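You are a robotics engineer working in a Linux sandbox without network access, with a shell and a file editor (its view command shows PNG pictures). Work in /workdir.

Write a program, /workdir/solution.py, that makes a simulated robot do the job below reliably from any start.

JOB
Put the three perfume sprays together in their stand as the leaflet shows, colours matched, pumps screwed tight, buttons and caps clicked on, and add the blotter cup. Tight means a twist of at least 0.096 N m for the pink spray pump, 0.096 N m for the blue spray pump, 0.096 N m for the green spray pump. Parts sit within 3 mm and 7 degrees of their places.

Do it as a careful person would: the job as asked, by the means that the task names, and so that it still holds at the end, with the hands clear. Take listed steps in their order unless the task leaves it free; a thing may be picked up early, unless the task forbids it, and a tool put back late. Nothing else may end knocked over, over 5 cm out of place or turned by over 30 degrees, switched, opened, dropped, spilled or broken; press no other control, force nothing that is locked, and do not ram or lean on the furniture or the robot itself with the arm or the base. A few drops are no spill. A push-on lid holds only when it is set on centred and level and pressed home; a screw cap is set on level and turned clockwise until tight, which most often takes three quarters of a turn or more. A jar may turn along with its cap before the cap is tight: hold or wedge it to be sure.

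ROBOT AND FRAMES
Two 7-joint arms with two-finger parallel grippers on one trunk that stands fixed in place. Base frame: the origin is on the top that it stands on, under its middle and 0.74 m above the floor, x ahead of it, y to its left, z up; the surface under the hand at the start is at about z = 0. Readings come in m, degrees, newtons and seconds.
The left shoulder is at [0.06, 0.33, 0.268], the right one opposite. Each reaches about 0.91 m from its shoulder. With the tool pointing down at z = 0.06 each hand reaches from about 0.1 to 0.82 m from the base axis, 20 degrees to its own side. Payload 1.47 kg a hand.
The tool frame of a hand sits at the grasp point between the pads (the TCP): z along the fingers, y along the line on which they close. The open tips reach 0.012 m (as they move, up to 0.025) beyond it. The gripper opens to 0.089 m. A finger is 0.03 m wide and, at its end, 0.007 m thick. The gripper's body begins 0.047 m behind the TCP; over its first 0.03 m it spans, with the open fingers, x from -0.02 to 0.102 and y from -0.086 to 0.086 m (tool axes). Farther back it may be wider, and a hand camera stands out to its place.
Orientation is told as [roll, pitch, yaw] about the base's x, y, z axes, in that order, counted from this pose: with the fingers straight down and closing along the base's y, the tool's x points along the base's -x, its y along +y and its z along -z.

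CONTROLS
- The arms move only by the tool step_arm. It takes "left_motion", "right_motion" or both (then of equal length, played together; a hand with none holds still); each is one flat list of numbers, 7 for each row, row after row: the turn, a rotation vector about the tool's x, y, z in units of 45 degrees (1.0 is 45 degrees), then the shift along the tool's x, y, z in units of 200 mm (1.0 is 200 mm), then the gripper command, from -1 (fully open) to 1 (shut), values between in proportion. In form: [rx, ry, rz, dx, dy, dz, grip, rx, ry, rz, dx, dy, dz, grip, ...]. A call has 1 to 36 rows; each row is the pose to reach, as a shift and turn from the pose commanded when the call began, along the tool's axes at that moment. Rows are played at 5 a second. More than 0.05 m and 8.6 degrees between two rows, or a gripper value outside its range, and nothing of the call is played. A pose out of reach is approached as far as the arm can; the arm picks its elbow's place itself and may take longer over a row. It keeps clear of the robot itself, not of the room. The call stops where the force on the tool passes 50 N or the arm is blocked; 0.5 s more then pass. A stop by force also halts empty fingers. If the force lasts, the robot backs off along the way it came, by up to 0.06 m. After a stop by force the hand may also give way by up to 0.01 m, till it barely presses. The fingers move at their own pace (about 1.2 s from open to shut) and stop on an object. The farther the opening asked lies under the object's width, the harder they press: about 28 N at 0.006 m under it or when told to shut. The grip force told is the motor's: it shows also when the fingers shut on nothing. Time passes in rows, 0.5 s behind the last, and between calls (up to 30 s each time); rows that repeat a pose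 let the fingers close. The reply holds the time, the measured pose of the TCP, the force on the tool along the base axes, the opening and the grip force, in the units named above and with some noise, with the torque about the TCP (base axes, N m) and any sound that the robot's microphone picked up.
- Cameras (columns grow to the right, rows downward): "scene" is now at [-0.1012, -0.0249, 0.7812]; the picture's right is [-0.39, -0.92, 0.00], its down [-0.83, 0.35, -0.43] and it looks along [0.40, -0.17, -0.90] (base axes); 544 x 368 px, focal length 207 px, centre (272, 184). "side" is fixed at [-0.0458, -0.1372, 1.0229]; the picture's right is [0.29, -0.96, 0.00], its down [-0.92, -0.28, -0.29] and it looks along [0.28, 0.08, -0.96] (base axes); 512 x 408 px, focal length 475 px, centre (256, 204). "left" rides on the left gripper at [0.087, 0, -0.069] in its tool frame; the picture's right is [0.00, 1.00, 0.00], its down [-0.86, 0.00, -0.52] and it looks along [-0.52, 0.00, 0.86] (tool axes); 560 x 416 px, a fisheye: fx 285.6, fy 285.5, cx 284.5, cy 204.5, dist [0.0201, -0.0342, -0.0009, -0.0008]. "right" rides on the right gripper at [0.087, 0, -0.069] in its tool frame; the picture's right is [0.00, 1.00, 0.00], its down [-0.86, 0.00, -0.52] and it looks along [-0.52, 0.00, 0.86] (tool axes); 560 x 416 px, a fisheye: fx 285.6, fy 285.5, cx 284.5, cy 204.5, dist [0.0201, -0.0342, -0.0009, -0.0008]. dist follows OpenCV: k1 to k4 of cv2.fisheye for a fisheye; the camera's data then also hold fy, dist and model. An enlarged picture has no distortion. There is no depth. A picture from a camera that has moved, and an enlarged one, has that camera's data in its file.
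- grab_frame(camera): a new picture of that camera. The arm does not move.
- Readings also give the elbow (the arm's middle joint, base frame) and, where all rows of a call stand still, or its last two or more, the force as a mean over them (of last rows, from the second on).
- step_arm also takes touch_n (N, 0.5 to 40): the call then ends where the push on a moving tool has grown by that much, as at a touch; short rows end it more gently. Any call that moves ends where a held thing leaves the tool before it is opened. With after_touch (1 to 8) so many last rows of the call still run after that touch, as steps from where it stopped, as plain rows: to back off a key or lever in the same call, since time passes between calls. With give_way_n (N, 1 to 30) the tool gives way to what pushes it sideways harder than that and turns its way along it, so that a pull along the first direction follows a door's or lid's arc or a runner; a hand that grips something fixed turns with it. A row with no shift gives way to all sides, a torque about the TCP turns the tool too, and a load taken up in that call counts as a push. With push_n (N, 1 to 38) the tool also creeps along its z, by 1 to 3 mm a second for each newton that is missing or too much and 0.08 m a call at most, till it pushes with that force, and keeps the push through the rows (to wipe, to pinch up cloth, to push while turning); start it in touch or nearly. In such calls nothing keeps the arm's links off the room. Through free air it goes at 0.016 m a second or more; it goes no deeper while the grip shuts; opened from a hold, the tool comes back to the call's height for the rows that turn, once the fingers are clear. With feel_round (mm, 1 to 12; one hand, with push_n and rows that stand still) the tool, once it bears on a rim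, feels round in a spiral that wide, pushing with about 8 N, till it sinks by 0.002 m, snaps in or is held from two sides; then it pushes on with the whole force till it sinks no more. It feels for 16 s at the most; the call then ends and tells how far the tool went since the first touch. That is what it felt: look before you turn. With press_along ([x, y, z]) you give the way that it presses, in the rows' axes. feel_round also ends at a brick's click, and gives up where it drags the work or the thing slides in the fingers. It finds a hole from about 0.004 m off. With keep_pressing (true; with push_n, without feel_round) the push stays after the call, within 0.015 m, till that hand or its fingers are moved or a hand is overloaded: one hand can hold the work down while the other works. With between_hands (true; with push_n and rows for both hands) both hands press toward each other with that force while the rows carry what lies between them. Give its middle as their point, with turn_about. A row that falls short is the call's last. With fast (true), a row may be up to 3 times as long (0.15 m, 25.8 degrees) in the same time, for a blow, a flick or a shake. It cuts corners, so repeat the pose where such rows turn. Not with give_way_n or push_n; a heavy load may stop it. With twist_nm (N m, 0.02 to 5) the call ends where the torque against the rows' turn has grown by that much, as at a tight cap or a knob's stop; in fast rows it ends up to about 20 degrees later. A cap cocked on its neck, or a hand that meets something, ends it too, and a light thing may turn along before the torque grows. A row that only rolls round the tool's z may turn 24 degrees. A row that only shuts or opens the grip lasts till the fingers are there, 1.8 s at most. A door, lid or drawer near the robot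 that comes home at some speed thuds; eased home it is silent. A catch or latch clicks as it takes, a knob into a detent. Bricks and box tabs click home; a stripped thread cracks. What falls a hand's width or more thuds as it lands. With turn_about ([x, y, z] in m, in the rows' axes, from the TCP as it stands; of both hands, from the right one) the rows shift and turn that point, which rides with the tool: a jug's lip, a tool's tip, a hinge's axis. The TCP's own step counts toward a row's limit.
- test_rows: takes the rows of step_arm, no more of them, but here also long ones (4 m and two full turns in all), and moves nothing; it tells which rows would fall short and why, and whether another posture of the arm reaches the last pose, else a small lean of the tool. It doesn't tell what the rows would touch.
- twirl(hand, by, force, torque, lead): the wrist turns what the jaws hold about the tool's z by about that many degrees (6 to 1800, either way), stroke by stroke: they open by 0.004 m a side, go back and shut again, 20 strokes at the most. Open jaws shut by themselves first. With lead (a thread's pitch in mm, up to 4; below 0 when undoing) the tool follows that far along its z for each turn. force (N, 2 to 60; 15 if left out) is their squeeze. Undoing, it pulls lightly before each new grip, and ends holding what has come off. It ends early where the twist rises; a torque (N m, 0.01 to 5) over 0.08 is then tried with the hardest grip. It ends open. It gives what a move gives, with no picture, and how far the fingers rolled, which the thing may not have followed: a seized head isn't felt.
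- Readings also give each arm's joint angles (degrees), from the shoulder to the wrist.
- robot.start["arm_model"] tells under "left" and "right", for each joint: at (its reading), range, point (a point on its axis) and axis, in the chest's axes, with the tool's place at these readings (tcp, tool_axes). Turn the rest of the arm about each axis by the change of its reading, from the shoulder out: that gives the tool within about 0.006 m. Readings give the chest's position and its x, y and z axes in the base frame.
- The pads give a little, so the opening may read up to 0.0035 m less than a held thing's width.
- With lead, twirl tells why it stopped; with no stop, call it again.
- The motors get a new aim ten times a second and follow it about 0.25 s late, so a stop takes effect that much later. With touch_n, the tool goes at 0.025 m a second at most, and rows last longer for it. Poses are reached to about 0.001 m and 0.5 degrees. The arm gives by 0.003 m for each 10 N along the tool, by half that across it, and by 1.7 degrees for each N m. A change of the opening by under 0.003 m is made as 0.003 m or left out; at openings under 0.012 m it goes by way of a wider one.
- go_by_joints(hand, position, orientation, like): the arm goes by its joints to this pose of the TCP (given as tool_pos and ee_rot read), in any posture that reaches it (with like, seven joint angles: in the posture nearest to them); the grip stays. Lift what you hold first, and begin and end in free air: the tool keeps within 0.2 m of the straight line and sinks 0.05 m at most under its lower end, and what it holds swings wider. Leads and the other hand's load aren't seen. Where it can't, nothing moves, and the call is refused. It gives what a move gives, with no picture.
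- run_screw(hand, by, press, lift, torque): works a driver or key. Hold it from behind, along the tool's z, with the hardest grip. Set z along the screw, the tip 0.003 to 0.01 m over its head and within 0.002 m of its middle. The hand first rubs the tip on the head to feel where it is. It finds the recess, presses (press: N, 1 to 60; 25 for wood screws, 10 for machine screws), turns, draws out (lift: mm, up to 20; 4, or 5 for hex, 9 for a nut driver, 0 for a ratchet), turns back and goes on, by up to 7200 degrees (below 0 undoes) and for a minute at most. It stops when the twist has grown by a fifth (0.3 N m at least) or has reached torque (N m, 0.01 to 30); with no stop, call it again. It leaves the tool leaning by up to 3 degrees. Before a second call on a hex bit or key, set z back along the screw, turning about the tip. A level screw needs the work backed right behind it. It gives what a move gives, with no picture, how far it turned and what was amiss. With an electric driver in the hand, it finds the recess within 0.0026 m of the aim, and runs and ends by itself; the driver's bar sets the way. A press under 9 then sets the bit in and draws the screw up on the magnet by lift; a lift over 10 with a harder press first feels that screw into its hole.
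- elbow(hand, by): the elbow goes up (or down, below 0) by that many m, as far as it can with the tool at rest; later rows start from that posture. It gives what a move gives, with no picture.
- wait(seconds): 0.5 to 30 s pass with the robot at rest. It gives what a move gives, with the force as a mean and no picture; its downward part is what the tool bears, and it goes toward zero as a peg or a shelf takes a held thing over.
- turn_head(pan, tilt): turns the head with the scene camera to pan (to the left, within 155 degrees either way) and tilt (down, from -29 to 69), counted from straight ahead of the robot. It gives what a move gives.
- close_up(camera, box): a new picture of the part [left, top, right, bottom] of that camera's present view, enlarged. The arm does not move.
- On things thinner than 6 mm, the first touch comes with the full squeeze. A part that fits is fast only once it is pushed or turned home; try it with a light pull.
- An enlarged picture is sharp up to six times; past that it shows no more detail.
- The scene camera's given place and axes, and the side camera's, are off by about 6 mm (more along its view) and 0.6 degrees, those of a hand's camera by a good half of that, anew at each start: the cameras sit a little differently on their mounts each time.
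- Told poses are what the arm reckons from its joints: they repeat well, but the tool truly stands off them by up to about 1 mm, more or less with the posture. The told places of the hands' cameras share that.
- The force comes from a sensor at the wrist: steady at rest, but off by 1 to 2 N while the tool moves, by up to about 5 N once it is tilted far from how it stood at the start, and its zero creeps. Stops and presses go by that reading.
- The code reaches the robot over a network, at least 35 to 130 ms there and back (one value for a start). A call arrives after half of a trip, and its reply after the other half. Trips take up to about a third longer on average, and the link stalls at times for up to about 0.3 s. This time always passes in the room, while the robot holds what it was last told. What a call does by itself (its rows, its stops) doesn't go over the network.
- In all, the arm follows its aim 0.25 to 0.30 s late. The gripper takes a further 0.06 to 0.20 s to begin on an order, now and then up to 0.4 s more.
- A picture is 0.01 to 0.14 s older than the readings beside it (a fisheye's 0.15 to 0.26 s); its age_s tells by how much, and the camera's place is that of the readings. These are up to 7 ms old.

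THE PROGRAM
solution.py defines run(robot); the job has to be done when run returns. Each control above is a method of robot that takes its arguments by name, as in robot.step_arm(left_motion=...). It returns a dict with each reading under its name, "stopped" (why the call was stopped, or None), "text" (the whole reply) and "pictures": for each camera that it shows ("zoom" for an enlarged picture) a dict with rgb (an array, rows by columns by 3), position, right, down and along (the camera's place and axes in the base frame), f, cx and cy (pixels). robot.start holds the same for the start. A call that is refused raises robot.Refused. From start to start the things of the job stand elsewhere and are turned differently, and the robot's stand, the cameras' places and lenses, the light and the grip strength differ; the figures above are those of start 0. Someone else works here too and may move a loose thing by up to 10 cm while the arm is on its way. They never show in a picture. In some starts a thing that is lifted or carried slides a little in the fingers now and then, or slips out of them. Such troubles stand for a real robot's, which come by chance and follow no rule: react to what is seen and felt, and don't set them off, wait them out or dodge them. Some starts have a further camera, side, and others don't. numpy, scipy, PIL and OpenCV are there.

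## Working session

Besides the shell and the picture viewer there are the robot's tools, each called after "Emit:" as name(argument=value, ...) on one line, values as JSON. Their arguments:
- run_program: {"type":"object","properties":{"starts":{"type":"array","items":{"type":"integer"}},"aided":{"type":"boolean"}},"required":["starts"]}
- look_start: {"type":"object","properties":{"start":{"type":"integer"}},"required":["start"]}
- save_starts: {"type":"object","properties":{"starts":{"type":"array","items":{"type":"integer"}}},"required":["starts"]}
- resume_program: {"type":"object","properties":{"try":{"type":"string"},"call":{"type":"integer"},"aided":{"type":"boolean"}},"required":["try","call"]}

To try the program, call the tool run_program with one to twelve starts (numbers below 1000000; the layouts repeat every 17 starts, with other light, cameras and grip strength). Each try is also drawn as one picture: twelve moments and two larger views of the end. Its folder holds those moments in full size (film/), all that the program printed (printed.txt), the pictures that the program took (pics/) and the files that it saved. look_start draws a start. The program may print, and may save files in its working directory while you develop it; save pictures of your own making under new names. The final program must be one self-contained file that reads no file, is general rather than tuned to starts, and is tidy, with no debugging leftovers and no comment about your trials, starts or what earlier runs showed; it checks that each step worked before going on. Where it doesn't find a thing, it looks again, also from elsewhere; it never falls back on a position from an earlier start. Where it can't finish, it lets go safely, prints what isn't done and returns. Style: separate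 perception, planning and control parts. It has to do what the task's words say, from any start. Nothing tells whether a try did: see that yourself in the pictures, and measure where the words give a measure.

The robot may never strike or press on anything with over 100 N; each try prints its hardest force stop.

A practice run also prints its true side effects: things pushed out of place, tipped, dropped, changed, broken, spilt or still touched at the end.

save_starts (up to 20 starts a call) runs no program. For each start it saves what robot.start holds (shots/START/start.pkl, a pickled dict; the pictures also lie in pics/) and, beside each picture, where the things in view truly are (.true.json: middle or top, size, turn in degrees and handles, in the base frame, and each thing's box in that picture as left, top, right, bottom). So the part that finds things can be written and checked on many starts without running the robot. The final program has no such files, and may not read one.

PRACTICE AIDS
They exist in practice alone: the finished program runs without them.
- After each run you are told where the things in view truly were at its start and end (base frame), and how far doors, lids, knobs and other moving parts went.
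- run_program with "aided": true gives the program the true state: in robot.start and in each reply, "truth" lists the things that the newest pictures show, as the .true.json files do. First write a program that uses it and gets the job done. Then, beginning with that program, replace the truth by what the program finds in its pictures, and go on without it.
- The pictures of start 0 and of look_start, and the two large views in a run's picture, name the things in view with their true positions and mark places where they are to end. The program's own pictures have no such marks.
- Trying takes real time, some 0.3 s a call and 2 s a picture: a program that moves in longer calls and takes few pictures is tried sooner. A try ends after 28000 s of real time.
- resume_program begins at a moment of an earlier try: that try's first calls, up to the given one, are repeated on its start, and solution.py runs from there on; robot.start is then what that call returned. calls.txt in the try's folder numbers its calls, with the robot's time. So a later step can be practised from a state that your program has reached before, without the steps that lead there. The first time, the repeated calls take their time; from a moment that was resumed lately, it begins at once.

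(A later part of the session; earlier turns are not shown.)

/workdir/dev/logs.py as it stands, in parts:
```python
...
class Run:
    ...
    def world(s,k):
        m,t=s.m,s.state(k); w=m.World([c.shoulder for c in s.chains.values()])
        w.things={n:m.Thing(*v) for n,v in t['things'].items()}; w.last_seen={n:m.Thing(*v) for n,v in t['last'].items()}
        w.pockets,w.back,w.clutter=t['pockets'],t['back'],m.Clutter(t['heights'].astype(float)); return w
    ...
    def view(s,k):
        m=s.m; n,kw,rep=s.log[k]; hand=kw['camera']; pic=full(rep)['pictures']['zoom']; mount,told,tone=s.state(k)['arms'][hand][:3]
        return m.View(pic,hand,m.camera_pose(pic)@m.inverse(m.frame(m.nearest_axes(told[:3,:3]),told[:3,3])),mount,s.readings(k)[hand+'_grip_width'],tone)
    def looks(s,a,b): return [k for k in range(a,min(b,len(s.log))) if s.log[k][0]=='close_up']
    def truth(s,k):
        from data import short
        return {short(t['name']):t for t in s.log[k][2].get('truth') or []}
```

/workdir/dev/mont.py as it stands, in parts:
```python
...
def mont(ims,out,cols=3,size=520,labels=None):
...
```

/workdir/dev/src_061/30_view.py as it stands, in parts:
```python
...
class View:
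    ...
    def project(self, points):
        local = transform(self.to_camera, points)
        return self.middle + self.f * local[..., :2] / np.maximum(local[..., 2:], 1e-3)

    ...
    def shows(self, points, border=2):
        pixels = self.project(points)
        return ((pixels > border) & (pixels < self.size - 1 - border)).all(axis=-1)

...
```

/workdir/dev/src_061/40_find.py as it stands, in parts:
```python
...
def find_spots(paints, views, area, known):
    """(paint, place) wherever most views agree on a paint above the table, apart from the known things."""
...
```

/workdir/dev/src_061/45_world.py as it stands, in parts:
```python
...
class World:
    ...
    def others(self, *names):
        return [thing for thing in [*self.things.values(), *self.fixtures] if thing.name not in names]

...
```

Emit:
run_program(starts=[334,338,325,326,327,331,333,339], aided=true)

```text
start 334: the program ran to its end; ended at 4887 s after 2916 calls; force stops 0; side effects: none; picture: runs/062_start334/film.png
truly, at the start (base frame, m): marble perfume stand middle [0.329, -0.069, 0.014], turned -92.0 degrees; pink perfume bottle middle [0.18, -0.107, 0.031], turned -69.0 degrees; blue perfume bottle middle [0.319, 0.113, 0.031], turned -82.0 degrees; green perfume bottle middle [0.276, 0.237, 0.031], turned -86.0 degrees; blotter cup middle [0.457, -0.207, 0.042], turned -18.0 degrees; pink spray pump middle [0.417, -0.135, 0.012], turned 60.0 degrees; pink spray button middle [0.261, -0.005, 0.007], turned 149.0 degrees; pink spray cap middle [0.164, 0.04, 0.014], turned -47.0 degrees; blue spray pump middle [0.195, -0.362, 0.012], turned -70.0 degrees; blue spray button middle [0.125, -0.229, 0.007], turned 144.0 degrees; blue spray cap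 middle [0.139, 0.096, 0.014], turned -164.0 degrees; green spray pump middle [0.252, -0.127, 0.012], turned 172.0 degrees; green spray button middle [0.102, -0.12, 0.007], turned 10.0 degrees; green spray cap middle [0.481, 0.145, 0.014], turned 92.0 degrees; pump holder middle [0.32, -0.29, 0.025], turned -90.0 degrees; perfume spray leaflet middle [0.614, -0.13, 0.133], turned -92.0 degrees
truly, at the end (base frame, m): marble perfume stand middle [0.327, -0.07, 0.014], turned -91.0 degrees; pink perfume bottle middle [0.329, 0.024, 0.043], turned -91.0 degrees; blue perfume bottle middle [0.327, -0.039, 0.043], turned 89.0 degrees; green perfume bottle middle [0.326, -0.101, 0.043], turned -91.0 degrees; blotter cup middle [0.325, -0.163, 0.054], turned 71.0 degrees; pink spray pump middle [0.329, 0.024, 0.062], turned -119.0 degrees; pink spray button middle [0.329, 0.024, 0.092], turned -136.0 degrees; pink spray cap middle [0.329, 0.024, 0.091], turned -63.0 degrees; blue spray pump middle [0.327, -0.039, 0.062], turned -53.0 degrees; blue spray cap middle [0.327, -0.039, 0.091], turned -149.0 degrees; green spray pump middle [0.326, -0.101, 0.062], turned 106.0 degrees; green spray cap middle [0.326, -0.101, 0.091], turned 92.0 degrees; stepped side middle [0.215, 0.67, 0.083], turned -90.0 degrees; stepped side middle [0.215, 0.625, 0.083], turned -90.0 degrees; tester stand sign middle [0.215, 0.58, 0.039], turned -180.0 degrees; tester palette middle [0.323, -0.735, 0.017], turned -90.0 degrees

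start 338: the program ran to its end; ended at 2342 s after 1780 calls; force stops 0; side effects: sp holder tipped; sp holder was pushed out of place; picture: runs/062_start338/film.png
truly, at the start (base frame, m): marble perfume stand middle [0.31, -0.01, 0.014], turned 1.0 degrees; pink perfume bottle middle [0.122, 0.193, 0.031], turned 39.0 degrees; blue perfume bottle middle [0.389, 0.279, 0.031], turned -98.0 degrees; green perfume bottle middle [0.423, 0.086, 0.031], turned 71.0 degrees; blotter cup middle [0.343, -0.279, 0.042], turned -107.0 degrees; pink spray pump middle [0.342, -0.16, 0.012], turned 114.0 degrees; pink spray button middle [0.395, -0.1, 0.007], turned 50.0 degrees; pink spray cap middle [0.321, 0.16, 0.014], turned 36.0 degrees; blue spray pump middle [0.27, -0.119, 0.012], turned 113.0 degrees; blue spray button middle [0.167, 0.196, 0.007], turned -172.0 degrees; blue spray cap middle [0.409, 0.165, 0.014], turned -128.0 degrees; green spray pump middle [0.406, -0.12, 0.012], turned -98.0 degrees; green spray button middle [0.243, 0.195, 0.007], turned 153.0 degrees; green spray cap middle [0.255, 0.099, 0.014], turned -167.0 degrees; perfume spray leaflet middle [0.59, 0.076, 0.133], turned -83.0 degrees; pump holder middle [0.338, -0.204, 0.025], turned -88.0 degrees
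truly, at the end (base frame, m): marble perfume stand middle [0.31, -0.01, 0.014], turned 1.0 degrees; pink perfume bottle middle [0.217, -0.011, 0.043], turned -178.0 degrees; blue perfume bottle middle [0.279, -0.01, 0.043], turned 1.0 degrees; green perfume bottle middle [0.341, -0.009, 0.043], turned 1.0 degrees; blotter cup middle [0.344, -0.283, 0.042], turned -103.0 degrees; pink spray pump middle [0.217, -0.011, 0.062], turned 102.0 degrees; pink spray button middle [0.395, -0.1, 0.007], turned 50.0 degrees; pink spray cap middle [0.321, 0.16, 0.014], turned 36.0 degrees; blue spray pump middle [0.279, -0.01, 0.068], turned -136.0 degrees; blue spray button middle [0.167, 0.196, 0.007], turned -172.0 degrees; blue spray cap middle [0.409, 0.165, 0.014], turned -128.0 degrees; green spray pump middle [0.406, -0.12, 0.012], turned -98.0 degrees; green spray button middle [0.243, 0.195, 0.007], turned 153.0 degrees; green spray cap middle [0.255, 0.099, 0.014], turned -167.0 degrees; perfume spray leaflet middle [0.612, 0.082, 0.133], turned -79.0 degrees; tester palette middle [0.323, -0.635, 0.017], turned -90.0 degrees

start 325: the program ran to its end; ended at 1020 s after 741 calls; force stops 0; side effects: none; picture: runs/062_start325/film.png
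truly, at the start (base frame, m): marble perfume stand middle [0.325, -0.045, 0.014], turned -90.0 degrees; pink perfume bottle middle [0.431, 0.061, 0.031], turned -103.0 degrees; blue perfume bottle middle [0.403, -0.021, 0.031], turned 170.0 degrees; green perfume bottle middle [0.271, 0.133, 0.031], turned -141.0 degrees; blotter cup middle [0.451, -0.331, 0.042], turned -82.0 degrees; pink spray pump middle [0.263, -0.043, 0.012], turned -95.0 degrees; pink spray button middle [0.264, 0.041, 0.007], turned -156.0 degrees; pink spray cap middle [0.442, -0.072, 0.014], turned 90.0 degrees; blue spray pump middle [0.177, -0.084, 0.012], turned -169.0 degrees; blue spray button middle [0.4, -0.149, 0.007], turned -93.0 degrees; blue spray cap middle [0.217, -0.021, 0.014], turned -82.0 degrees; green spray pump middle [0.172, -0.009, 0.012], turned -14.0 degrees; green spray button middle [0.168, -0.146, 0.007], turned 67.0 degrees; green spray cap middle [0.181, 0.076, 0.014], turned 116.0 degrees; perfume spray leaflet middle [0.576, 0.063, 0.133], turned -89.0 degrees; pump holder middle [0.32, -0.24, 0.025], turned -90.0 degrees
truly, at the end (base frame, m): marble perfume stand middle [0.325, -0.045, 0.014], turned -90.0 degrees; pink perfume bottle middle [0.325, 0.048, 0.043], turned 90.0 degrees; blue perfume bottle middle [0.326, -0.013, 0.043], turned -90.0 degrees; green perfume bottle middle [0.26, -0.166, 0.018], turned 69.0 degrees; blotter cup middle [0.451, -0.331, 0.042], turned -82.0 degrees; pink spray pump middle [0.269, -0.043, 0.012], turned -6.0 degrees; pink spray button middle [0.264, 0.041, 0.007], turned -156.0 degrees; pink spray cap middle [0.442, -0.072, 0.014], turned 90.0 degrees; blue spray pump middle [0.177, -0.084, 0.012], turned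 -169.0 degrees; blue spray button middle [0.4, -0.149, 0.007], turned -93.0 degrees; blue spray cap middle [0.217, -0.021, 0.014], turned -82.0 degrees; green spray pump middle [0.172, -0.009, 0.012], turned -14.0 degrees; green spray button middle [0.168, -0.146, 0.007], turned 67.0 degrees; green spray cap middle [0.181, 0.076, 0.014], turned 116.0 degrees; stepped side middle [0.215, 0.675, 0.083], turned -90.0 degrees; stepped side middle [0.215, 0.72, 0.083], turned -90.0 degrees

start 326: the program ran to its end; ended at 2571 s after 1454 calls; force stops 0; side effects: none; picture: runs/062_start326/film.png
truly, at the start (base frame, m): marble perfume stand middle [0.314, 0.011, 0.014], turned -91.0 degrees; pink perfume bottle middle [0.404, -0.061, 0.031], turned -30.0 degrees; blue perfume bottle middle [0.456, 0.345, 0.031], turned -160.0 degrees; green perfume bottle middle [0.145, 0.024, 0.031], turned 75.0 degrees; blotter cup middle [0.186, -0.187, 0.042], turned 84.0 degrees; pink spray pump middle [0.234, 0.053, 0.012], turned -117.0 degrees; pink spray button middle [0.406, -0.288, 0.007], turned 6.0 degrees; pink spray cap middle [0.27, 0.181, 0.014], turned 121.0 degrees; blue spray pump middle [0.398, -0.24, 0.012], turned 0.0 degrees; blue spray button middle [0.246, -0.08, 0.007], turned -39.0 degrees; blue spray cap middle [0.151, -0.084, 0.014], turned 63.0 degrees; green spray pump middle [0.437, 0.061, 0.012], turned 136.0 degrees; green spray button middle [0.208, 0.278, 0.007], turned -144.0 degrees; green spray cap middle [0.229, 0.005, 0.014], turned 171.0 degrees; pump holder middle [0.32, -0.19, 0.025], turned -90.0 degrees; perfume spray leaflet middle [0.606, -0.06, 0.133], turned -87.0 degrees
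truly, at the end (base frame, m): marble perfume stand middle [0.314, 0.011, 0.014], turned -91.0 degrees; pink perfume bottle middle [0.317, 0.105, 0.043], turned -92.0 degrees; blue perfume bottle middle [0.315, 0.042, 0.043], turned 88.0 degrees; green perfume bottle middle [0.313, -0.02, 0.043], turned -91.0 degrees; blotter cup middle [0.312, -0.081, 0.054], turned 107.0 degrees; pink spray pump middle [0.317, 0.105, 0.062], turned 100.0 degrees; pink spray button middle [0.317, 0.105, 0.092], turned 64.0 degrees; pink spray cap middle [0.317, 0.105, 0.091], turned 105.0 degrees; blue spray pump middle [0.315, 0.042, 0.062], turned 119.0 degrees; blue spray button middle [0.315, 0.042, 0.092], turned -47.0 degrees; blue spray cap middle [0.315, 0.042, 0.091], turned 79.0 degrees; green spray pump middle [0.313, -0.02, 0.062], turned -97.0 degrees; green spray button middle [0.313, -0.02, 0.092], turned -110.0 degrees; green spray cap middle [0.313, -0.02, 0.091], turned -152.0 degrees; stepped side middle [0.215, 0.725, 0.083], turned -90.0 degrees; stepped side middle [0.215, 0.77, 0.083], turned -90.0 degrees

start 327: the program ran to its end; ended at 1328 s after 850 calls; force stops 0; side effects: none; picture: runs/062_start327/film.png
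truly, at the start (base frame, m): marble perfume stand middle [0.281, -0.002, 0.014], turned 105.0 degrees; pink perfume bottle middle [0.246, 0.167, 0.031], turned 106.0 degrees; blue perfume bottle middle [0.151, 0.149, 0.031], turned -41.0 degrees; green perfume bottle middle [0.304, 0.2, 0.031], turned -38.0 degrees; blotter cup middle [0.12, -0.13, 0.042], turned 5.0 degrees; pink spray pump middle [0.378, -0.18, 0.012], turned 92.0 degrees; pink spray button middle [0.372, 0.094, 0.007], turned 9.0 degrees; pink spray cap middle [0.28, 0.355, 0.014], turned -171.0 degrees; blue spray pump middle [0.357, -0.31, 0.012], turned 127.0 degrees; blue spray button middle [0.037, -0.169, 0.007], turned -126.0 degrees; blue spray cap middle [0.317, 0.265, 0.014], turned 178.0 degrees; green spray pump middle [0.177, -0.283, 0.012], turned 94.0 degrees; green spray button middle [0.374, -0.03, 0.007], turned -17.0 degrees; green spray cap middle [0.183, -0.015, 0.014], turned 2.0 degrees; perfume spray leaflet middle [0.548, -0.109, 0.133], turned -97.0 degrees; pump holder middle [0.263, -0.234, 0.025], turned -98.0 degrees
truly, at the end (base frame, m): marble perfume stand middle [0.281, -0.002, 0.014], turned 105.0 degrees; pink perfume bottle middle [0.305, -0.091, 0.043], turned 107.0 degrees; blue perfume bottle middle [0.289, -0.031, 0.043], turned 105.0 degrees; green perfume bottle middle [0.273, 0.028, 0.043], turned 106.0 degrees; blotter cup middle [0.12, -0.13, 0.042], turned 5.0 degrees; pink spray pump middle [0.305, -0.091, 0.062], turned 71.0 degrees; pink spray button middle [0.475, 0.3, 0.007], turned 54.0 degrees; pink spray cap middle [0.28, 0.355, 0.014], turned -171.0 degrees; blue spray pump middle [0.319, 0.043, 0.018], turned -5.0 degrees; blue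 spray button middle [0.037, -0.169, 0.007], turned -126.0 degrees; blue spray cap middle [0.317, 0.265, 0.014], turned 178.0 degrees; green spray pump middle [0.177, -0.283, 0.012], turned 94.0 degrees; green spray button middle [0.374, -0.03, 0.007], turned -17.0 degrees; green spray cap middle [0.183, -0.015, 0.014], turned 2.0 degrees; stepped side middle [0.165, 0.675, 0.083], turned -90.0 degrees; stepped side middle [0.165, 0.72, 0.083], turned -90.0 degrees

start 331: the program ran to its end; ended at 7416 s after 5544 calls; force stops 0; side effects: none; picture: runs/062_start331/film.png
truly, at the start (base frame, m): marble perfume stand middle [0.325, 0.405, 0.014], turned -90.0 degrees; pink perfume bottle middle [0.269, 0.572, 0.031], turned -6.0 degrees; blue perfume bottle middle [0.343, 0.689, 0.031], turned 177.0 degrees; green perfume bottle middle [0.463, 0.629, 0.031], turned -101.0 degrees; blotter cup middle [0.442, 0.293, 0.042], turned 68.0 degrees; pink spray pump middle [0.392, 0.456, 0.012], turned 36.0 degrees; pink spray button middle [0.089, 0.544, 0.007], turned 114.0 degrees; pink spray cap middle [0.446, 0.37, 0.014], turned -128.0 degrees; blue spray pump middle [0.128, 0.059, 0.012], turned 132.0 degrees; blue spray button middle [0.132, 0.22, 0.007], turned 139.0 degrees; blue spray cap middle [0.185, 0.495, 0.014], turned -119.0 degrees; green spray pump middle [0.248, 0.296, 0.012], turned -34.0 degrees; green spray button middle [0.178, 0.597, 0.007], turned 122.0 degrees; green spray cap middle [0.243, 0.43, 0.014], turned -131.0 degrees; powder brush middle [0.445, -0.017, 0.034], turned -90.0 degrees; orange eyeshadow pan middle [0.372, 0.016, 0.008], turned -90.0 degrees
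truly, at the end (base frame, m): marble perfume stand middle [0.325, 0.405, 0.014], turned -90.0 degrees; pink perfume bottle middle [0.325, 0.498, 0.043], turned -89.0 degrees; blue perfume bottle middle [0.325, 0.436, 0.043], turned -88.0 degrees; green perfume bottle middle [0.325, 0.375, 0.043], turned -90.0 degrees; blotter cup middle [0.442, 0.293, 0.042], turned 68.0 degrees; pink spray pump middle [0.325, 0.498, 0.062], turned -45.0 degrees; pink spray button middle [0.089, 0.544, 0.007], turned 114.0 degrees; pink spray cap middle [0.446, 0.37, 0.014], turned -128.0 degrees; blue spray pump middle [0.325, 0.436, 0.062], turned -57.0 degrees; blue spray cap middle [0.148, 0.526, 0.014], turned -94.0 degrees; green spray pump middle [0.429, 0.568, 0.012], turned 29.0 degrees; green spray button middle [0.3, 0.7, 0.007], turned 123.0 degrees; green spray cap middle [0.243, 0.43, 0.014], turned -131.0 degrees; palette mirror middle [0.393, -0.47, 0.049], turned -90.0 degrees; eyeshadow brush middle [0.337, -0.47, 0.026], turned -90.0 degrees; brush holder middle [0.365, -0.47, 0.015], turned -90.0 degrees

start 333: the program ran to its end; ended at 2366 s after 1352 calls; force stops 0; side effects: none; picture: runs/062_start333/film.png
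truly, at the start (base frame, m): marble perfume stand middle [0.314, -0.054, 0.014], turned 11.0 degrees; pink perfume bottle middle [0.182, 0.234, 0.031], turned 88.0 degrees; blue perfume bottle middle [0.372, 0.114, 0.031], turned -65.0 degrees; green perfume bottle middle [0.384, 0.191, 0.031], turned 91.0 degrees; blotter cup middle [0.145, -0.194, 0.042], turned 73.0 degrees; pink spray pump middle [0.211, -0.449, 0.012], turned -41.0 degrees; pink spray button middle [0.118, -0.066, 0.007], turned -55.0 degrees; pink spray cap middle [0.409, 0.044, 0.014], turned -124.0 degrees; blue spray pump middle [0.41, -0.181, 0.012], turned -51.0 degrees; blue spray button middle [0.148, 0.121, 0.007], turned -100.0 degrees; blue spray cap middle [0.212, -0.225, 0.014], turned 16.0 degrees; green spray pump middle [0.345, -0.267, 0.012], turned -11.0 degrees; green spray button middle [0.256, -0.223, 0.007], turned -84.0 degrees; green spray cap middle [0.141, -0.025, 0.014], turned -50.0 degrees; perfume spray leaflet middle [0.59, -0.078, 0.133], turned -91.0 degrees; pump holder middle [0.244, -0.333, 0.025], turned -80.0 degrees
truly, at the end (base frame, m): marble perfume stand middle [0.314, -0.054, 0.014], turned 11.0 degrees; pink perfume bottle middle [0.223, -0.072, 0.043], turned -169.0 degrees; blue perfume bottle middle [0.283, -0.06, 0.043], turned -169.0 degrees; green perfume bottle middle [0.344, -0.048, 0.043], turned 11.0 degrees; blotter cup middle [0.405, -0.036, 0.054], turned 160.0 degrees; pink spray pump middle [0.223, -0.072, 0.062], turned -85.0 degrees; pink spray button middle [0.223, -0.072, 0.092], turned 45.0 degrees; pink spray cap middle [0.223, -0.072, 0.091], turned -128.0 degrees; blue spray pump middle [0.283, -0.06, 0.062], turned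 -27.0 degrees; blue spray button middle [0.283, -0.06, 0.092], turned -124.0 degrees; blue spray cap middle [0.283, -0.06, 0.091], turned 53.0 degrees; green spray pump middle [0.344, -0.048, 0.062], turned 103.0 degrees; green spray button middle [0.344, -0.048, 0.092], turned 95.0 degrees; green spray cap middle [0.344, -0.048, 0.091], turned 35.0 degrees; stepped side middle [0.215, 0.62, 0.083], turned -90.0 degrees; stepped side middle [0.215, 0.575, 0.083], turned -90.0 degrees

start 339: the program ran to its end; ended at 4318 s after 2120 calls; force stops 0; side effects: none; picture: runs/062_start339/film.png
truly, at the start (base frame, m): marble perfume stand middle [0.318, 0.002, 0.014], turned -88.0 degrees; pink perfume bottle middle [0.172, 0.192, 0.031], turned -6.0 degrees; blue perfume bottle middle [0.44, 0.153, 0.031], turned -173.0 degrees; green perfume bottle middle [0.426, 0.101, 0.031], turned -42.0 degrees; blotter cup middle [0.303, -0.292, 0.042], turned 160.0 degrees; pink spray pump middle [0.325, -0.36, 0.012], turned 73.0 degrees; pink spray button middle [0.09, -0.168, 0.007], turned -151.0 degrees; pink spray cap middle [0.123, 0.021, 0.014], turned -142.0 degrees; blue spray pump middle [0.219, -0.08, 0.012], turned -6.0 degrees; blue spray button middle [0.191, 0.115, 0.007], turned -136.0 degrees; blue spray cap middle [0.205, 0.374, 0.014], turned 172.0 degrees; green spray pump middle [0.155, -0.157, 0.012], turned -80.0 degrees; green spray button middle [0.25, -0.282, 0.007], turned 109.0 degrees; green spray cap middle [0.394, 0.244, 0.014], turned -73.0 degrees; perfume spray leaflet middle [0.595, 0.018, 0.133], turned -94.0 degrees; pump holder middle [0.32, -0.19, 0.025], turned -90.0 degrees
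truly, at the end (base frame, m): marble perfume stand middle [0.318, 0.002, 0.014], turned -88.0 degrees; pink perfume bottle middle [0.314, 0.094, 0.043], turned 94.0 degrees; blue perfume bottle middle [0.317, 0.033, 0.043], turned 94.0 degrees; green perfume bottle middle [0.319, -0.03, 0.043], turned -86.0 degrees; blotter cup middle [0.303, -0.292, 0.042], turned 160.0 degrees; pink spray pump middle [0.314, 0.094, 0.062], turned 149.0 degrees; pink spray button middle [0.475, 0.4, 0.006], turned -90.0 degrees; pink spray cap middle [0.123, 0.023, 0.014], turned -141.0 degrees; blue spray pump middle [0.317, 0.033, 0.062], turned 67.0 degrees; blue spray button middle [0.184, 0.106, 0.006], turned 158.0 degrees; blue spray cap middle [0.205, 0.374, 0.014], turned 172.0 degrees; green spray pump middle [0.319, -0.03, 0.062], turned -80.0 degrees; green spray button middle [0.25, -0.282, 0.007], turned 109.0 degrees; green spray cap middle [0.394, 0.244, 0.014], turned -73.0 degrees; stepped side middle [0.215, 0.725, 0.083], turned -90.0 degrees; stepped side middle [0.215, 0.77, 0.083], turned -90.0 degrees
```

```bash
cd /workdir && export PYTHONPATH=dev:$PYTHONPATH OMP_NUM_THREADS=1; for s in 325 327 339 326 333; do echo == $s; grep "STRESS\|Trouble\|REFOUND\|Stopped\|CRASH\|Not done\|real s" runs/062_start$s/dev.txt | cut -c1-150 | uniq -c -f1 | head -48; done
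```

```text
== 325
      1 [238] STRESS {'r': Generator(PCG64) at 0x7FC070B51620, 'drop': ['pink button', 'pink pump', 'green bottle', 'blue button', 'pink cap'], 'move': np.Fal
      1 [338] STRESS drop green bottle [ 0.278 -0.095  0.121]
      1 [338] Trouble: stress drop.
      1 [736] Stopped: the green bottle is nowhere to be seen.
      1 [741] Not done: green bottle, pink pump, blue pump, green pump, pink button, blue button, green button, pink cap, blue cap, green cap, cup
      1 [741] real s 1601 cpu 83 MB 309 {'step_arm': 978, 'test_rows': 110, 'close_up': 267, 'go_by_joints': 85}
== 327
      1 [243] STRESS {'r': Generator(PCG64) at 0x7EFEED77D620, 'drop': ['green cap', 'blue cap', 'green bottle', 'blue button', 'blue pump'], 'move': np.False
      1 [332] STRESS drop green bottle [0.281 0.054 0.121]
      1 [332] Trouble: stress drop.
      1 [492] REFOUND green bottle [0.419 0.202 0.012] [-0.62 -0.78 -0.  ] ([0.419, 0.201, 0.012], 90)
      1 [513] Trouble: go_by_joints was refused: it found no way there; nothing moved.
      1 [654] STRESS drop blue pump [0.366 0.12  0.121]
      1 [654] Trouble: stress drop.
      1 [705] REFOUND blue pump [0.319 0.043 0.018] [ 0.31  0.84 -0.45] ([0.319, 0.043, 0.018], 120)
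      1 [735] Trouble: no safe way to do the next step was found.
      1 [792] REFOUND blue pump [0.319 0.042 0.018] [ 0.31  0.84 -0.45] ([0.319, 0.043, 0.018], 120)
      1 [792] Trouble: no safe way to do the next step was found.
      1 [845] REFOUND blue pump [0.319 0.042 0.018] [ 0.31  0.84 -0.45] ([0.319, 0.043, 0.018], 120)
      1 [845] Stopped: no safe way to do the next step was found.
      1 [850] Not done: blue pump, green pump, pink button, blue button, green button, pink cap, blue cap, green cap, cup
      1 [850] real s 2101 cpu 168 MB 312 {'step_arm': 1194, 'test_rows': 165, 'go_by_joints': 117, 'close_up': 261, 'twirl': 156}
== 339
      1 [252] STRESS {'r': Generator(PCG64) at 0x7FECD85ED620, 'drop': ['pink pump', 'pink button', 'green bottle', 'pink bottle', 'green cap'], 'move': np.Fa
      1 [270] STRESS drop pink bottle [0.232 0.161 0.115]
      1 [270] Trouble: stress drop.
      1 [315] REFOUND pink bottle [0.217 0.17  0.031] [ 0. -0.  1.] ([0.216, 0.17, 0.031], 0)
      1 [393] STRESS drop green bottle [ 0.32  -0.027  0.137]
      1 [393] Trouble: stress drop.
      1 [449] REFOUND green bottle [0.345 0.062 0.046] [-0.14  0.99  0.  ] ([0.344, 0.062, 0.046], 90)
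      1 [468] Trouble: the right arm fell short of a pose (stopped in row 14 (right hand): the arm was blocked (hand on something outside); the commanded pose
      1 [529] STRESS drop pink pump [0.321 0.097 0.148]
      1 [529] Trouble: stress drop.
      1 [581] REFOUND pink pump [ 0.308 -0.003  0.04 ] [-0.99 -0.1   0.  ] ([0.306, -0.004, 0.04], 90)
      1 [672] Trouble: the posture that the right arm took leaves it too little room.
      1 [682] Trouble: the blue pump is 5 mm and 1 degrees off where it was.
      1 [696] Trouble: the blue pump is 6 mm and 3 degrees off where it was.
      1 [839] Trouble: the blue pump is not seen on its seat.
      1 [900] REFOUND blue pump [0.455 0.133 0.018] [-0.83 -0.32 -0.45] ([0.454, 0.133, 0.018], 117)
      1 [941] Trouble: the right arm fell short of a pose.
      2 [950] Trouble: the posture that the right arm took leaves it too little room.
      1 [1120] STRESS drop pink button [0.285 0.017 0.331]
      1 [1120] Trouble: stress drop.
      1 [1171] REFOUND pink button [0.295 0.045 0.035] [ 0. -0. -1.] ([0.295, 0.045, 0.035], 180)
      1 [1232] REFOUND pink button [0.37  0.395 0.007] [-0.46 -0.89  0.  ] ([0.37, 0.395, 0.006], 90)
      1 [1242] Trouble: the pink button lies another way round than it seemed to.
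      1 [1297] REFOUND pink button [0.476 0.401 0.006] [-1.  0.  0.] ([0.475, 0.4, 0.006], 90)
      1 [1307] Trouble: the pink button lies another way round than it seemed to.
      1 [1364] REFOUND pink button [0.475 0.4   0.006] [-1. -0.  0.] ([0.475, 0.4, 0.006], 90)
      1 [1374] Trouble: the pink button lies another way round than it seemed to.
      1 [1429] REFOUND pink button [0.475 0.401 0.006] [-1.    0.01  0.  ] ([0.475, 0.4, 0.006], 90)
      1 [1439] Trouble: the pink button lies another way round than it seemed to.
      1 [1494] REFOUND pink button [0.475 0.4   0.007] [-1. -0.  0.] ([0.475, 0.4, 0.006], 90)
      1 [1504] Trouble: the pink button lies another way round than it seemed to.
      1 [1559] REFOUND pink button [0.475 0.4   0.007] [-1.    0.01  0.  ] ([0.475, 0.4, 0.006], 90)
      1 [1569] Trouble: the pink button lies another way round than it seemed to.
      1 [1624] REFOUND pink button [0.475 0.4   0.007] [-1.  0.  0.] ([0.475, 0.4, 0.006], 90)
      1 [1634] Trouble: the pink button lies another way round than it seemed to.
      1 [1689] REFOUND pink button [0.475 0.4   0.007] [-1.    0.01  0.  ] ([0.475, 0.4, 0.006], 90)
      1 [1699] Trouble: the pink button lies another way round than it seemed to.
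      1 [1754] REFOUND pink button [0.476 0.4   0.007] [-1.    0.01  0.  ] ([0.476, 0.4, 0.006], 90)
      1 [1764] Trouble: the pink button lies another way round than it seemed to.
      1 [1819] REFOUND pink button [0.476 0.4   0.006] [-1.    0.01  0.  ] ([0.476, 0.4, 0.006], 90)
      1 [1829] Trouble: the pink button lies another way round than it seemed to.
      1 [1885] REFOUND pink button [0.475 0.401 0.007] [-1.    0.01  0.  ] ([0.475, 0.4, 0.006], 90)
      1 [1895] Trouble: the pink button lies another way round than it seemed to.
      1 [1950] REFOUND pink button [0.475 0.401 0.007] [-1.   -0.01  0.  ] ([0.475, 0.4, 0.006], 90)
      1 [1960] Trouble: the pink button lies another way round than it seemed to.
      1 [2017] REFOUND pink button [0.475 0.4   0.007] [-1. -0.  0.] ([0.475, 0.4, 0.006], 90)
      1 [2027] Trouble: the pink button lies another way round than it seemed to.
      1 [2082] REFOUND pink button [0.476 0.401 0.007] [-1.  0.  0.] ([0.475, 0.4, 0.006], 90)
== 326
      1 [260] STRESS {'r': Generator(PCG64) at 0x7F0470B7D620, 'drop': ['pink bottle', 'cup', 'blue cap', 'blue pump', 'green bottle'], 'move': np.False_}
      1 [283] STRESS drop pink bottle [0.316 0.107 0.124]
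      1 [283] Trouble: stress drop.
      1 [342] REFOUND pink bottle [0.341 0.071 0.059] [0. 0. 1.] ([0.341, 0.071, 0.059], 0)
      1 [425] STRESS drop green bottle [ 0.314 -0.02   0.124]
      1 [425] Trouble: stress drop.
      1 [485] REFOUND green bottle [0.25  0.056 0.018] [-0.11  0.99  0.  ] ([0.25, 0.056, 0.018], 90)
      1 [497] Trouble: the green cap is not seen where it was.
      1 [498] Trouble: no safe way to do the next step was found.
      1 [560] REFOUND green bottle [0.25  0.056 0.018] [-0.12  0.99 -0.  ] ([0.25, 0.056, 0.018], 90)
      1 [659] Trouble: the posture that the right arm took leaves it too little room.
      1 [724] STRESS drop blue pump [ 0.368 -0.221  0.122]
      1 [724] Trouble: stress drop.
      1 [776] REFOUND blue pump [ 0.397 -0.237  0.012] [ 0.98 -0.2   0.  ] ([0.396, -0.236, 0.011], 87)
      1 [821] Trouble: go_by_joints was refused: it found no way there; nothing moved.
      1 [1195] STRESS drop blue cap [ 0.271 -0.01   0.146]
      1 [1195] Trouble: stress drop.
      1 [1247] REFOUND blue cap [ 0.245 -0.033  0.013] [-0. -0.  1.] ([0.245, -0.033, 0.014], 0)
      1 [1333] STRESS drop cup [ 0.246 -0.011  0.123]
      1 [1333] Trouble: stress drop.
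      1 [1388] REFOUND cup [0.149 0.06  0.017] [-0.84  0.54  0.  ] ([0.149, 0.059, 0.017], 90)
      1 [1454] real s 4124 cpu 471 MB 327 {'step_arm': 2207, 'test_rows': 321, 'close_up': 403, 'go_by_joints': 170, 'twirl': 367}
== 333
      1 [245] STRESS {'r': Generator(PCG64) at 0x7F829EBF9460, 'drop': ['blue pump', 'green cap', 'green button', 'blue cap', 'blue bottle'], 'move': np.False
      1 [291] STRESS drop blue bottle [ 0.307 -0.022  0.121]
      1 [291] Trouble: stress drop.
      1 [337] REFOUND blue bottle [0.238 0.136 0.012] [1.   0.01 0.  ] ([0.238, 0.136, 0.012], 90)
      1 [496] STRESS drop blue pump [ 0.407 -0.005  0.086]
      1 [496] Trouble: stress drop.
      1 [549] REFOUND blue pump [ 0.417 -0.08   0.018] [ 0.66 -0.6  -0.45] ([0.418, -0.081, 0.02], 127)
      1 [833] STRESS drop green button [ 0.319 -0.126  0.133]
      1 [833] Trouble: stress drop.
      1 [882] REFOUND green button [ 0.256 -0.249  0.006] [-0.41  0.91 -0.  ] ([0.256, -0.249, 0.006], 90)
      1 [968] REFOUND green button [ 0.35  -0.2    0.006] [0.87 0.5  0.  ] ([0.35, -0.2, 0.006], 90)
      1 [1062] STRESS drop blue cap [ 0.229 -0.201  0.104]
      1 [1062] Trouble: stress drop.
      1 [1115] REFOUND blue cap [ 0.194 -0.237  0.012] [-0.81 -0.58  0.  ] ([0.194, -0.238, 0.012], 89)
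      1 [1197] STRESS drop green cap [ 0.345 -0.048  0.176]
      1 [1197] Trouble: stress drop.
      1 [1257] REFOUND green cap [0.235 0.026 0.013] [ 0. -0. -1.] ([0.235, 0.025, 0.014], 180)
      1 [1352] real s 3705 cpu 336 MB 313 {'step_arm': 2019, 'test_rows': 300, 'close_up': 382, 'go_by_joints': 146, 'twirl': 386}
```

```bash
cd /workdir; for s in 331 338 334; do echo == $s; grep "STRESS\|Trouble\|REFOUND\|Stopped\|CRASH\|Not done\|real s" runs/062_start$s/dev.txt | cut -c1-170 | uniq -c -f1 | head -42; done
```

```text
== 331
      1 [401] STRESS {'r': Generator(PCG64) at 0x7F8CAF361620, 'drop': ['blue pump', 'pink button', 'green bottle', 'cup', 'pink pump'], 'move': np.False_}
      1 [475] STRESS drop green bottle [0.322 0.392 0.166]
      1 [475] Trouble: stress drop.
      1 [516] REFOUND green bottle [0.188 0.529 0.018] [-0.27  0.96 -0.  ] ([0.189, 0.526, 0.018], 90)
      1 [539] Trouble: no safe way to do the next step was found.
      1 [588] REFOUND green bottle [0.188 0.529 0.018] [-0.27  0.96 -0.  ] ([0.189, 0.526, 0.018], 90)
      1 [616] Trouble: the green bottle is 7 mm and 1 degrees off where it was.
      1 [645] Trouble: the green bottle is 5 mm and 6 degrees off where it was.
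      1 [653] Trouble: the green bottle is 6 mm and 7 degrees off where it was.
      1 [661] Trouble: the green bottle is 7 mm and 0 degrees off where it was.
      1 [669] Trouble: the green bottle is 8 mm and 2 degrees off where it was.
      1 [678] Trouble: the green bottle is 7 mm and 0 degrees off where it was.
      1 [686] Trouble: the green bottle is 6 mm and 1 degrees off where it was.
      1 [693] Trouble: the green bottle is 9 mm and 2 degrees off where it was.
      1 [701] Trouble: the green bottle is 8 mm and 1 degrees off where it was.
      1 [807] STRESS drop pink pump [0.406 0.478 0.088]
      1 [807] Trouble: stress drop.
      1 [842] REFOUND pink pump [0.46  0.518 0.012] [-0.73 -0.68  0.  ] ([0.46, 0.518, 0.012], 90)
      1 [909] STRESS drop blue pump [0.153 0.078 0.091]
      1 [909] Trouble: stress drop.
      1 [960] REFOUND blue pump [0.063 0.06  0.012] [0.82 0.58 0.  ] ([0.064, 0.059, 0.012], 90)
      1 [1160] Trouble: the green pump does not go down into its place.
      1 [1165] Trouble: the part slipped out of the right hand.
      1 [1215] REFOUND green pump [0.233 0.059 0.012] [ 0.99  0.16 -0.  ] ([0.233, 0.058, 0.012], 90)
     11 [1374] Trouble: the green pump does not go down into its place.
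      1 [3825] Trouble: the part slipped out of the right hand.
      1 [3978] REFOUND green pump [0.552 0.07  0.012] [-0.88 -0.48  0.  ] ([0.552, 0.069, 0.012], 90)
      1 [4016] Trouble: the posture that the left arm took leaves it too little room.
      1 [4158] Trouble: the green pump does not go down into its place.
      1 [4238] Trouble: the posture that the left arm took leaves it too little room.
      1 [4382] Trouble: the green pump does not go down into its place.
      1 [4458] Trouble: the posture that the left arm took leaves it too little room.
      5 [4599] Trouble: the green pump does not go down into its place.
      1 [5530] Stopped: the green pump could not be fitted in 30 steps.
      1 [5544] Not done: green pump, pink button, blue button, green button, pink cap, blue cap, green cap, cup
      1 [5544] real s 13133 cpu 900 MB 448 {'step_arm': 10005, 'test_rows': 665, 'go_by_joints': 182, 'close_up': 1019, 'twirl': 255}
== 338
      1 [301] STRESS {'r': Generator(PCG64) at 0x7FEA18B6D620, 'drop': [], 'move': np.True_}
      1 [339] STRESS falsified stand 0.022 0 0
      1 [459] Trouble: the blue bottle does not go down into its place.
      1 [596] Trouble: the right hand touched something on its way in.
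      1 [640] Trouble: the stand is not seen where it was.
      1 [649] Trouble: the pink pump meets something above the table.
      4 [676] Trouble: the stand is not seen where it was.
      1 [1267] STRESS falsified stand -0.02 0 0
      1 [1296] Trouble: the blue pump meets something above the table.
      1 [1433] Trouble: the blue pump does not go down into its place.
     26 [1645] Trouble: the left arm fell short of a pose (no stop was told).
      1 [1775] Stopped: the blue pump could not be fitted in 30 steps.
      1 [1780] Not done: blue pump, green pump, pink button, blue button, green button, pink cap, blue cap, green cap, cup
      1 [1780] real s 3700 cpu 278 MB 397 {'step_arm': 2354, 'test_rows': 267, 'go_by_joints': 110, 'close_up': 455, 'twirl': 121}
== 334
      1 [240] STRESS {'r': Generator(PCG64) at 0x7FEDB9579620, 'drop': [], 'move': np.True_}
      1 [274] STRESS falsified stand 0.022 0 0
      1 [287] Trouble: the part slipped out of the left hand.
      1 [341] REFOUND blue bottle [0.366 0.094 0.012] [ 0.61 -0.79 -0.  ] ([0.367, 0.094, 0.012], 90)
      2 [350] Trouble: the right hand touched something on its way in.
      1 [385] Trouble: the left hand touched something on its way in.
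      1 [422] Trouble: the right hand touched something on its way in.
      1 [436] Trouble: the left hand touched something on its way in.
      1 [579] Trouble: the blue bottle does not go down into its place.
      1 [683] Trouble: the part slipped out of the left hand.
      1 [719] REFOUND blue bottle [0.575 0.294 0.012] [-0.91 -0.41  0.  ] ([0.576, 0.293, 0.012], 90)
      1 [842] STRESS falsified stand -0.02 0 0
      1 [897] Trouble: the part slipped out of the left hand.
      1 [930] REFOUND blue pump [0.337 0.215 0.018] [ 0.69  0.57 -0.45] ([0.338, 0.214, 0.018], 117)
      1 [1007] Trouble: the blue pump is not seen on its seat.
      1 [1069] REFOUND blue pump [ 0.436 -0.098  0.012] [-0.83 -0.55  0.  ] ([0.437, -0.098, 0.012], 90)
      1 [1107] Trouble: the left arm fell short of a pose (no stop was told).
      1 [1114] Trouble: the blue pump is not seen on its seat.
      1 [1124] REFOUND blue pump [ 0.33  -0.019  0.068] [0. 0. 1.] ([0.333, -0.009, 0.057], 21)
      1 [1145] Trouble: the blue pump is not seen on its seat.
      1 [1219] REFOUND blue pump [ 0.389 -0.142  0.012] [-0.29  0.96  0.  ] ([0.389, -0.142, 0.012], 90)
      1 [1294] Trouble: the blue pump is not seen on its seat.
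      1 [1366] REFOUND blue pump [0.209 0.1   0.018] [ 0.07 -0.89 -0.45] ([0.21, 0.1, 0.018], 117)
      1 [1428] Trouble: the blue pump is not seen on its seat.
      1 [1435] REFOUND blue pump [ 0.33  -0.019  0.068] [0. 0. 1.] ([0.334, -0.01, 0.058], 20)
      1 [1457] Trouble: the blue pump is not seen on its seat.
      1 [1529] REFOUND blue pump [ 0.372 -0.016  0.023] [ 0.68 -0.14 -0.72] ([0.373, -0.016, 0.023], 135)
      1 [1605] Trouble: the blue pump is not seen on its seat.
      1 [1675] REFOUND blue pump [ 0.428 -0.165  0.012] [-0.63  0.78  0.  ] ([0.429, -0.164, 0.011], 87)
      1 [1699] Trouble: the stand is not seen where it was.
      1 [1855] STRESS falsified stand 0.02 0.015 0
      1 [1860] Trouble: the green pump is not seen on its seat.
      1 [2186] REFOUND green pump [ 0.326 -0.101  0.066] [ 0. -0.  1.] ([0.326, -0.101, 0.068], 0)
      1 [2201] STRESS falsified stand 0 0.02 4
      2 [2210] Trouble: the left hand touched something on its way in.
      1 [2239] Trouble: the pink pump is not seen where it was.
      1 [2456] REFOUND pink button [0.4   0.3   0.006] [-0. -0.  1.] ([0.401, 0.3, 0.007], 0)
      1 [2621] STRESS falsified stand 0.03 0 0
      1 [2638] Trouble: the blue pump is not seen where it was.
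      1 [2916] real s 7603 cpu 973 MB 308 {'step_arm': 4190, 'test_rows': 706, 'close_up': 696, 'go_by_joints': 323, 'twirl': 546}
```

```bash
cd /workdir && export PYTHONPATH=dev:$PYTHONPATH OMP_NUM_THREADS=1 && cat > dev/t91.py <<'E'
from logs import *; from mont import mont
R=Run('062_start325'); m=R.m; W=R.world(345)
ks=R.looks(338,400); V={k:R.view(k) for k in ks}
print([(k,int(V[k].f)) for k in ks])
wide=[k for k in ks if V[k].f<400][:6]; near=[k for k in ks if V[k].f>=400]
P=np.array([.26,-.166,.018]); last=W.last_seen['green bottle']; print(last.centre)
print(m.find_spots(['green'],[V[k] for k in wide],(last.centre-.2,last.centre+.2),W.others()))
print(R.truth(wide[0]).get('green bottle'))
ims=[];lab=[]
for k in wide+near[:6]:
    v=V[k]; x,y=v.project(P).astype(int); h=int(v.f*.06/np.linalg.norm(v.eye-P))
    if v.shows(P): ims.append(v.rgb[max(y-h,0):y+h,max(x-h,0):x+h,::-1]); lab.append(str(k))
mont(ims,'/workdir/dev/a.png',5,260,lab)
E
python3 dev/t91.py; grep "^\[\(5[0-9][0-9]\|6[0-9][0-9]\|7[0-9][0-9]\)\]" runs/062_start331/dev.txt | grep -v "VETO\|UNWIND" | cut -c1-170 | head -90
```

```text
[(343, 221), (348, 221), (353, 221), (357, 221), (366, 221), (369, 221), (372, 1228), (380, 1664), (383, 1545), (386, 1557), (389, 221), (392, 221), (395, 221), (398, 221)]
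[ 0.27813191 -0.09550098  0.10310474]
[('green', array([ 0.26083821, -0.16429119,  0.        ]))]
{'name': 'green perfume bottle', 'centre': [0.26, -0.166, 0.018], 'size': [0.036, 0.024, 0.061], 'yaw': 69.0, 'tilt': 90, 'foot_top_z': [0.0, 0.036]}
[516] REFOUND green bottle [0.188 0.529 0.018] [-0.27  0.96 -0.  ] ([0.189, 0.526, 0.018], 90)
[516] PLAN green bottle left 1.6 fam0/0 w13 u0 v24 to[0.3 0.7 0. ] | c0.6 tilt0 cam60 o27 e1 l1 | c0.0 tilt0 cam60 o27 e1 l1 t None
[523]   meas green button a0.99/70 [0.3,0.0,-0.5]
[525]   meas green button a1.00/70 [0.4,0.2,-0.5]
[527]   meas green button a0.90/70 [0.4,0.2,-0.5]
[529]   hold w12.8  truth-belief [0.6,-0.4,0.8] tilt 0 vs 0
[531]   hold w12.8  truth-belief [0.5,-0.4,0.5] tilt 0 vs 0
[535]   hold w12.8  truth-belief [0.5,-0.1,0.8] tilt 0 vs 0
[537]   feel False short by [0.2,-0.0,0.5] F [0.2 0.3 1.9]
[539] Trouble: no safe way to do the next step was found.
[588] REFOUND green bottle [0.188 0.529 0.018] [-0.27  0.96 -0.  ] ([0.189, 0.526, 0.018], 90)
[588] PLAN green bottle left 7.9 fam2/-165 w61 u0 v10 to[0.173 0.687 0.018] | c0.9 tilt15 cam15 o75 e1 l1 | c0.0 tilt0 cam60 o75 e1 l1 t None
[594]   meas green bottle a0.49/104 [-0.3,-1.1,-0.1]
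[596]   meas green bottle a0.50/103 [-0.3,-1.3,-0.1]
[598]   meas green bottle a0.50/102 [-0.5,-1.3,-0.1]
[600]   hold w60.8  truth-belief [0.7,0.3,0.0] tilt 90 vs 90
[602]   hold w60.8  truth-belief [0.6,0.0,-0.1] tilt 90 vs 90
[606]   hold w60.8  truth-belief [0.3,-0.3,0.8] tilt 90 vs 90
[608]   feel True short by [0.2,0.1,1.1] F [-0.1 -0.2  2.2]
[610] PLAN green bottle left 3.3 fam0/75 w24 u-13 v3 to[0.45  0.725 0.   ] | c0.3 tilt15 cam150 o38 e1 l1 | c2.9 tilt75 cam-30 o38 e1 l1 t 724.8
[616] Trouble: the green bottle is 7 mm and 1 degrees off where it was.
[617] PLAN green bottle left 5.5 fam0/75 w24 u-22 v6 to[0.45  0.725 0.   ] | c1.8 tilt15 cam149 o38 e1 l1 | c2.5 tilt75 cam-30 o38 e1 l1 t 747.0
[623]   meas green bottle a1.00/65 [8.4,-0.6,-0.1]
[625]   meas green bottle a1.00/70 [8.4,-0.4,-0.1]
[627]   meas green bottle a0.95/70 [8.5,-0.4,-0.1]
[629]   hold w24.0  truth-belief [-8.3,0.0,0.6] tilt 90 vs 90
[631]   hold w24.0  truth-belief [-8.8,0.0,0.6] tilt 90 vs 90
[635]   hold w24.0  truth-belief [-0.6,-0.1,-8.4] tilt 180 vs 0
[637]   feel True short by [-0.1,-0.9,9.2] F [-2.4  2.4  0. ]
[639] PLAN green bottle left 1.0 fam1/-15 w36 u3 v3 to[0.325 0.375 0.012] | c0.2 tilt15 cam60 o50 e1 l1 | c0.6 tilt15 cam0 o50 e1 l1 t 787.2
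[645] Trouble: the green bottle is 5 mm and 6 degrees off where it was.
[646] PLAN green bottle left 1.1 fam0/0 w24 u0 v3 to[0.325 0.375 0.012] | c0.1 tilt0 cam-36 o38 e1 l1 | c1.0 tilt0 cam90 o38 e1 l1 t 797.6
[653] Trouble: the green bottle is 6 mm and 7 degrees off where it was.
[654] PLAN green bottle left 1.2 fam0/0 w24 u0 v3 to[0.325 0.375 0.012] | c0.1 tilt0 cam151 o38 e1 l1 | c1.0 tilt0 cam90 o38 e1 l1 t 807.4
[661] Trouble: the green bottle is 7 mm and 0 degrees off where it was.
[662] PLAN green bottle left 2.0 fam0/15 w24 u-3 v1 to[0.325 0.375 0.012] | c1.1 tilt15 cam-29 o38 e1 l1 | c0.9 tilt15 cam-90 o38 e1 l1 t 820.2
[669] Trouble: the green bottle is 8 mm and 2 degrees off where it was.
[670] PLAN green bottle left 2.1 fam0/15 w24 u-3 v1 to[0.325 0.375 0.012] | c1.2 tilt15 cam149 o38 e1 l1 | c0.9 tilt15 cam-90 o38 e1 l1 t 833.4
[678] Trouble: the green bottle is 7 mm and 0 degrees off where it was.
[679] PLAN green bottle left 2.2 fam1/0 w36 u0 v3 to[0.325 0.375 0.012] | c0.9 tilt0 cam59 o50 e1 l1 | c1.2 tilt0 cam0 o50 e1 l1 t 847.8
[686] Trouble: the green bottle is 6 mm and 1 degrees off where it was.
[687] PLAN green bottle left 2.4 fam0/-15 w24 u3 v1 to[0.325 0.375 0.012] | c1.2 tilt15 cam-30 o38 e1 l1 | c1.2 tilt15 cam-90 o38 e1 l1 t 858.5
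[693] Trouble: the green bottle is 9 mm and 2 degrees off where it was.
[694] PLAN green bottle left 2.5 fam0/-15 w24 u3 v1 to[0.325 0.375 0.012] | c1.2 tilt15 cam148 o38 e1 l1 | c1.2 tilt15 cam-90 o38 e1 l1 t 867.5
[701] Trouble: the green bottle is 8 mm and 1 degrees off where it was.
[702] PLAN green bottle left 3.1 fam0/0 w24 u9 v-3 to[0.325 0.375 0.012] | c1.5 tilt0 cam146 o38 e1 l1 | c1.0 tilt0 cam90 o38 e1 l1 t 879.1
[708]   meas green bottle a0.63/70 [-2.0,-0.2,-0.5]
[710]   meas green bottle a0.53/67 [-2.1,-0.2,-0.5]
[712]   meas green bottle a0.50/64 [-2.4,-1.0,-0.5]
[714]   hold w24.0  truth-belief [2.9,0.2,-0.4] tilt 180 vs 0
[716]   hold w24.0 CHANGED [0.0,0.0,4.2] 0.0 truth-belief [2.4,-0.1,-5.2] tilt 180 vs 0
[720]   meas stand a1.00/86 [0.6,-0.2,-0.0]
[722]   meas stand a1.00/76 [0.6,-0.2,-0.0]
[723]   hold w24.0  truth-belief [2.8,0.0,-5.5] tilt 180 vs 0
[723]   AIM error [3.5,-0.3]
[727]   feel True short by [-0.1,0.5,13.2] F [ 0.3 -0.5  0.4]
[731]   push 10.0 10.7 over floor 11.8
[733]   hold w24.0  truth-belief [3.0,0.3,-4.7] tilt 179 vs 0
[733]   AIM error [4.5,0.1]
[735]   feel True short by [-0.3,-0.0,12.9] F [ 0.5 -0.3  0.3]
[739]   push 10.0 10.6 over floor 11.8
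[741]   hold w24.0  truth-belief [3.1,-0.4,-5.4] tilt 179 vs 1
[741]   AIM error [3.0,-0.7]
[745]   feel True short by [0.3,0.1,12.8] F [ 0.3 -0.5  0.2]
[749]   push 10.0 10.7 over floor 11.6
[751]   hold w24.0  truth-belief [2.3,0.4,-5.3] tilt 179 vs 1
[751]   AIM error [3.1,0.8]
[755]   feel True short by [0.2,-0.1,12.7] F [-0.1 -0.4  0.4]
[759]   push 10.0 10.9 over floor 11.5
[761]   hold w24.0  truth-belief [3.1,0.2,-4.4] tilt 179 vs 1
[761]   AIM error [3.9,-0.8]
[763]   feel True short by [-0.0,-0.0,12.7] F [ 0.5 -0.4  0.4]
[767]   push 10.0 10.4 over floor 11.6
[769]   hold w24.0  truth-belief [2.9,-0.4,-5.2] tilt 179 vs 0
[769]   AIM error [5.1,-0.7]
[771]   feel True short by [-0.2,0.4,12.6] F [ 0.4 -0.3  0.4]
[775]   push 10.0 10.4 over floor 11.9
[777]   hold w24.0  truth-belief [3.0,0.5,-4.7] tilt 180 vs 0
[777]   AIM error [2.1,0.1]
[780]   feel True short by [-0.3,-0.3,12.5] F [-2.7 -0.5  0.8]
[788]   push 10.0 10.3 over floor 4.9
[791]   insp green bottle 0.56 0.57 0.58 [-0.0,0.0,0.0] err [-0.4,-0.4,-0.5]
[791] PLAN pink pump left 0.2 fam0/90 w24 u0 v9 to[0.428 0.67  0.012] | c0.1 tilt0 cam36 o38 e1 l1 | c0.1 tilt0 cam120 o38 e1 l1 t None
[797]   meas pink pump a0.99/183 [-0.6,-0.3,0.1]
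[799]   meas pink pump a0.99/176 [-0.5,-0.2,0.1]
```

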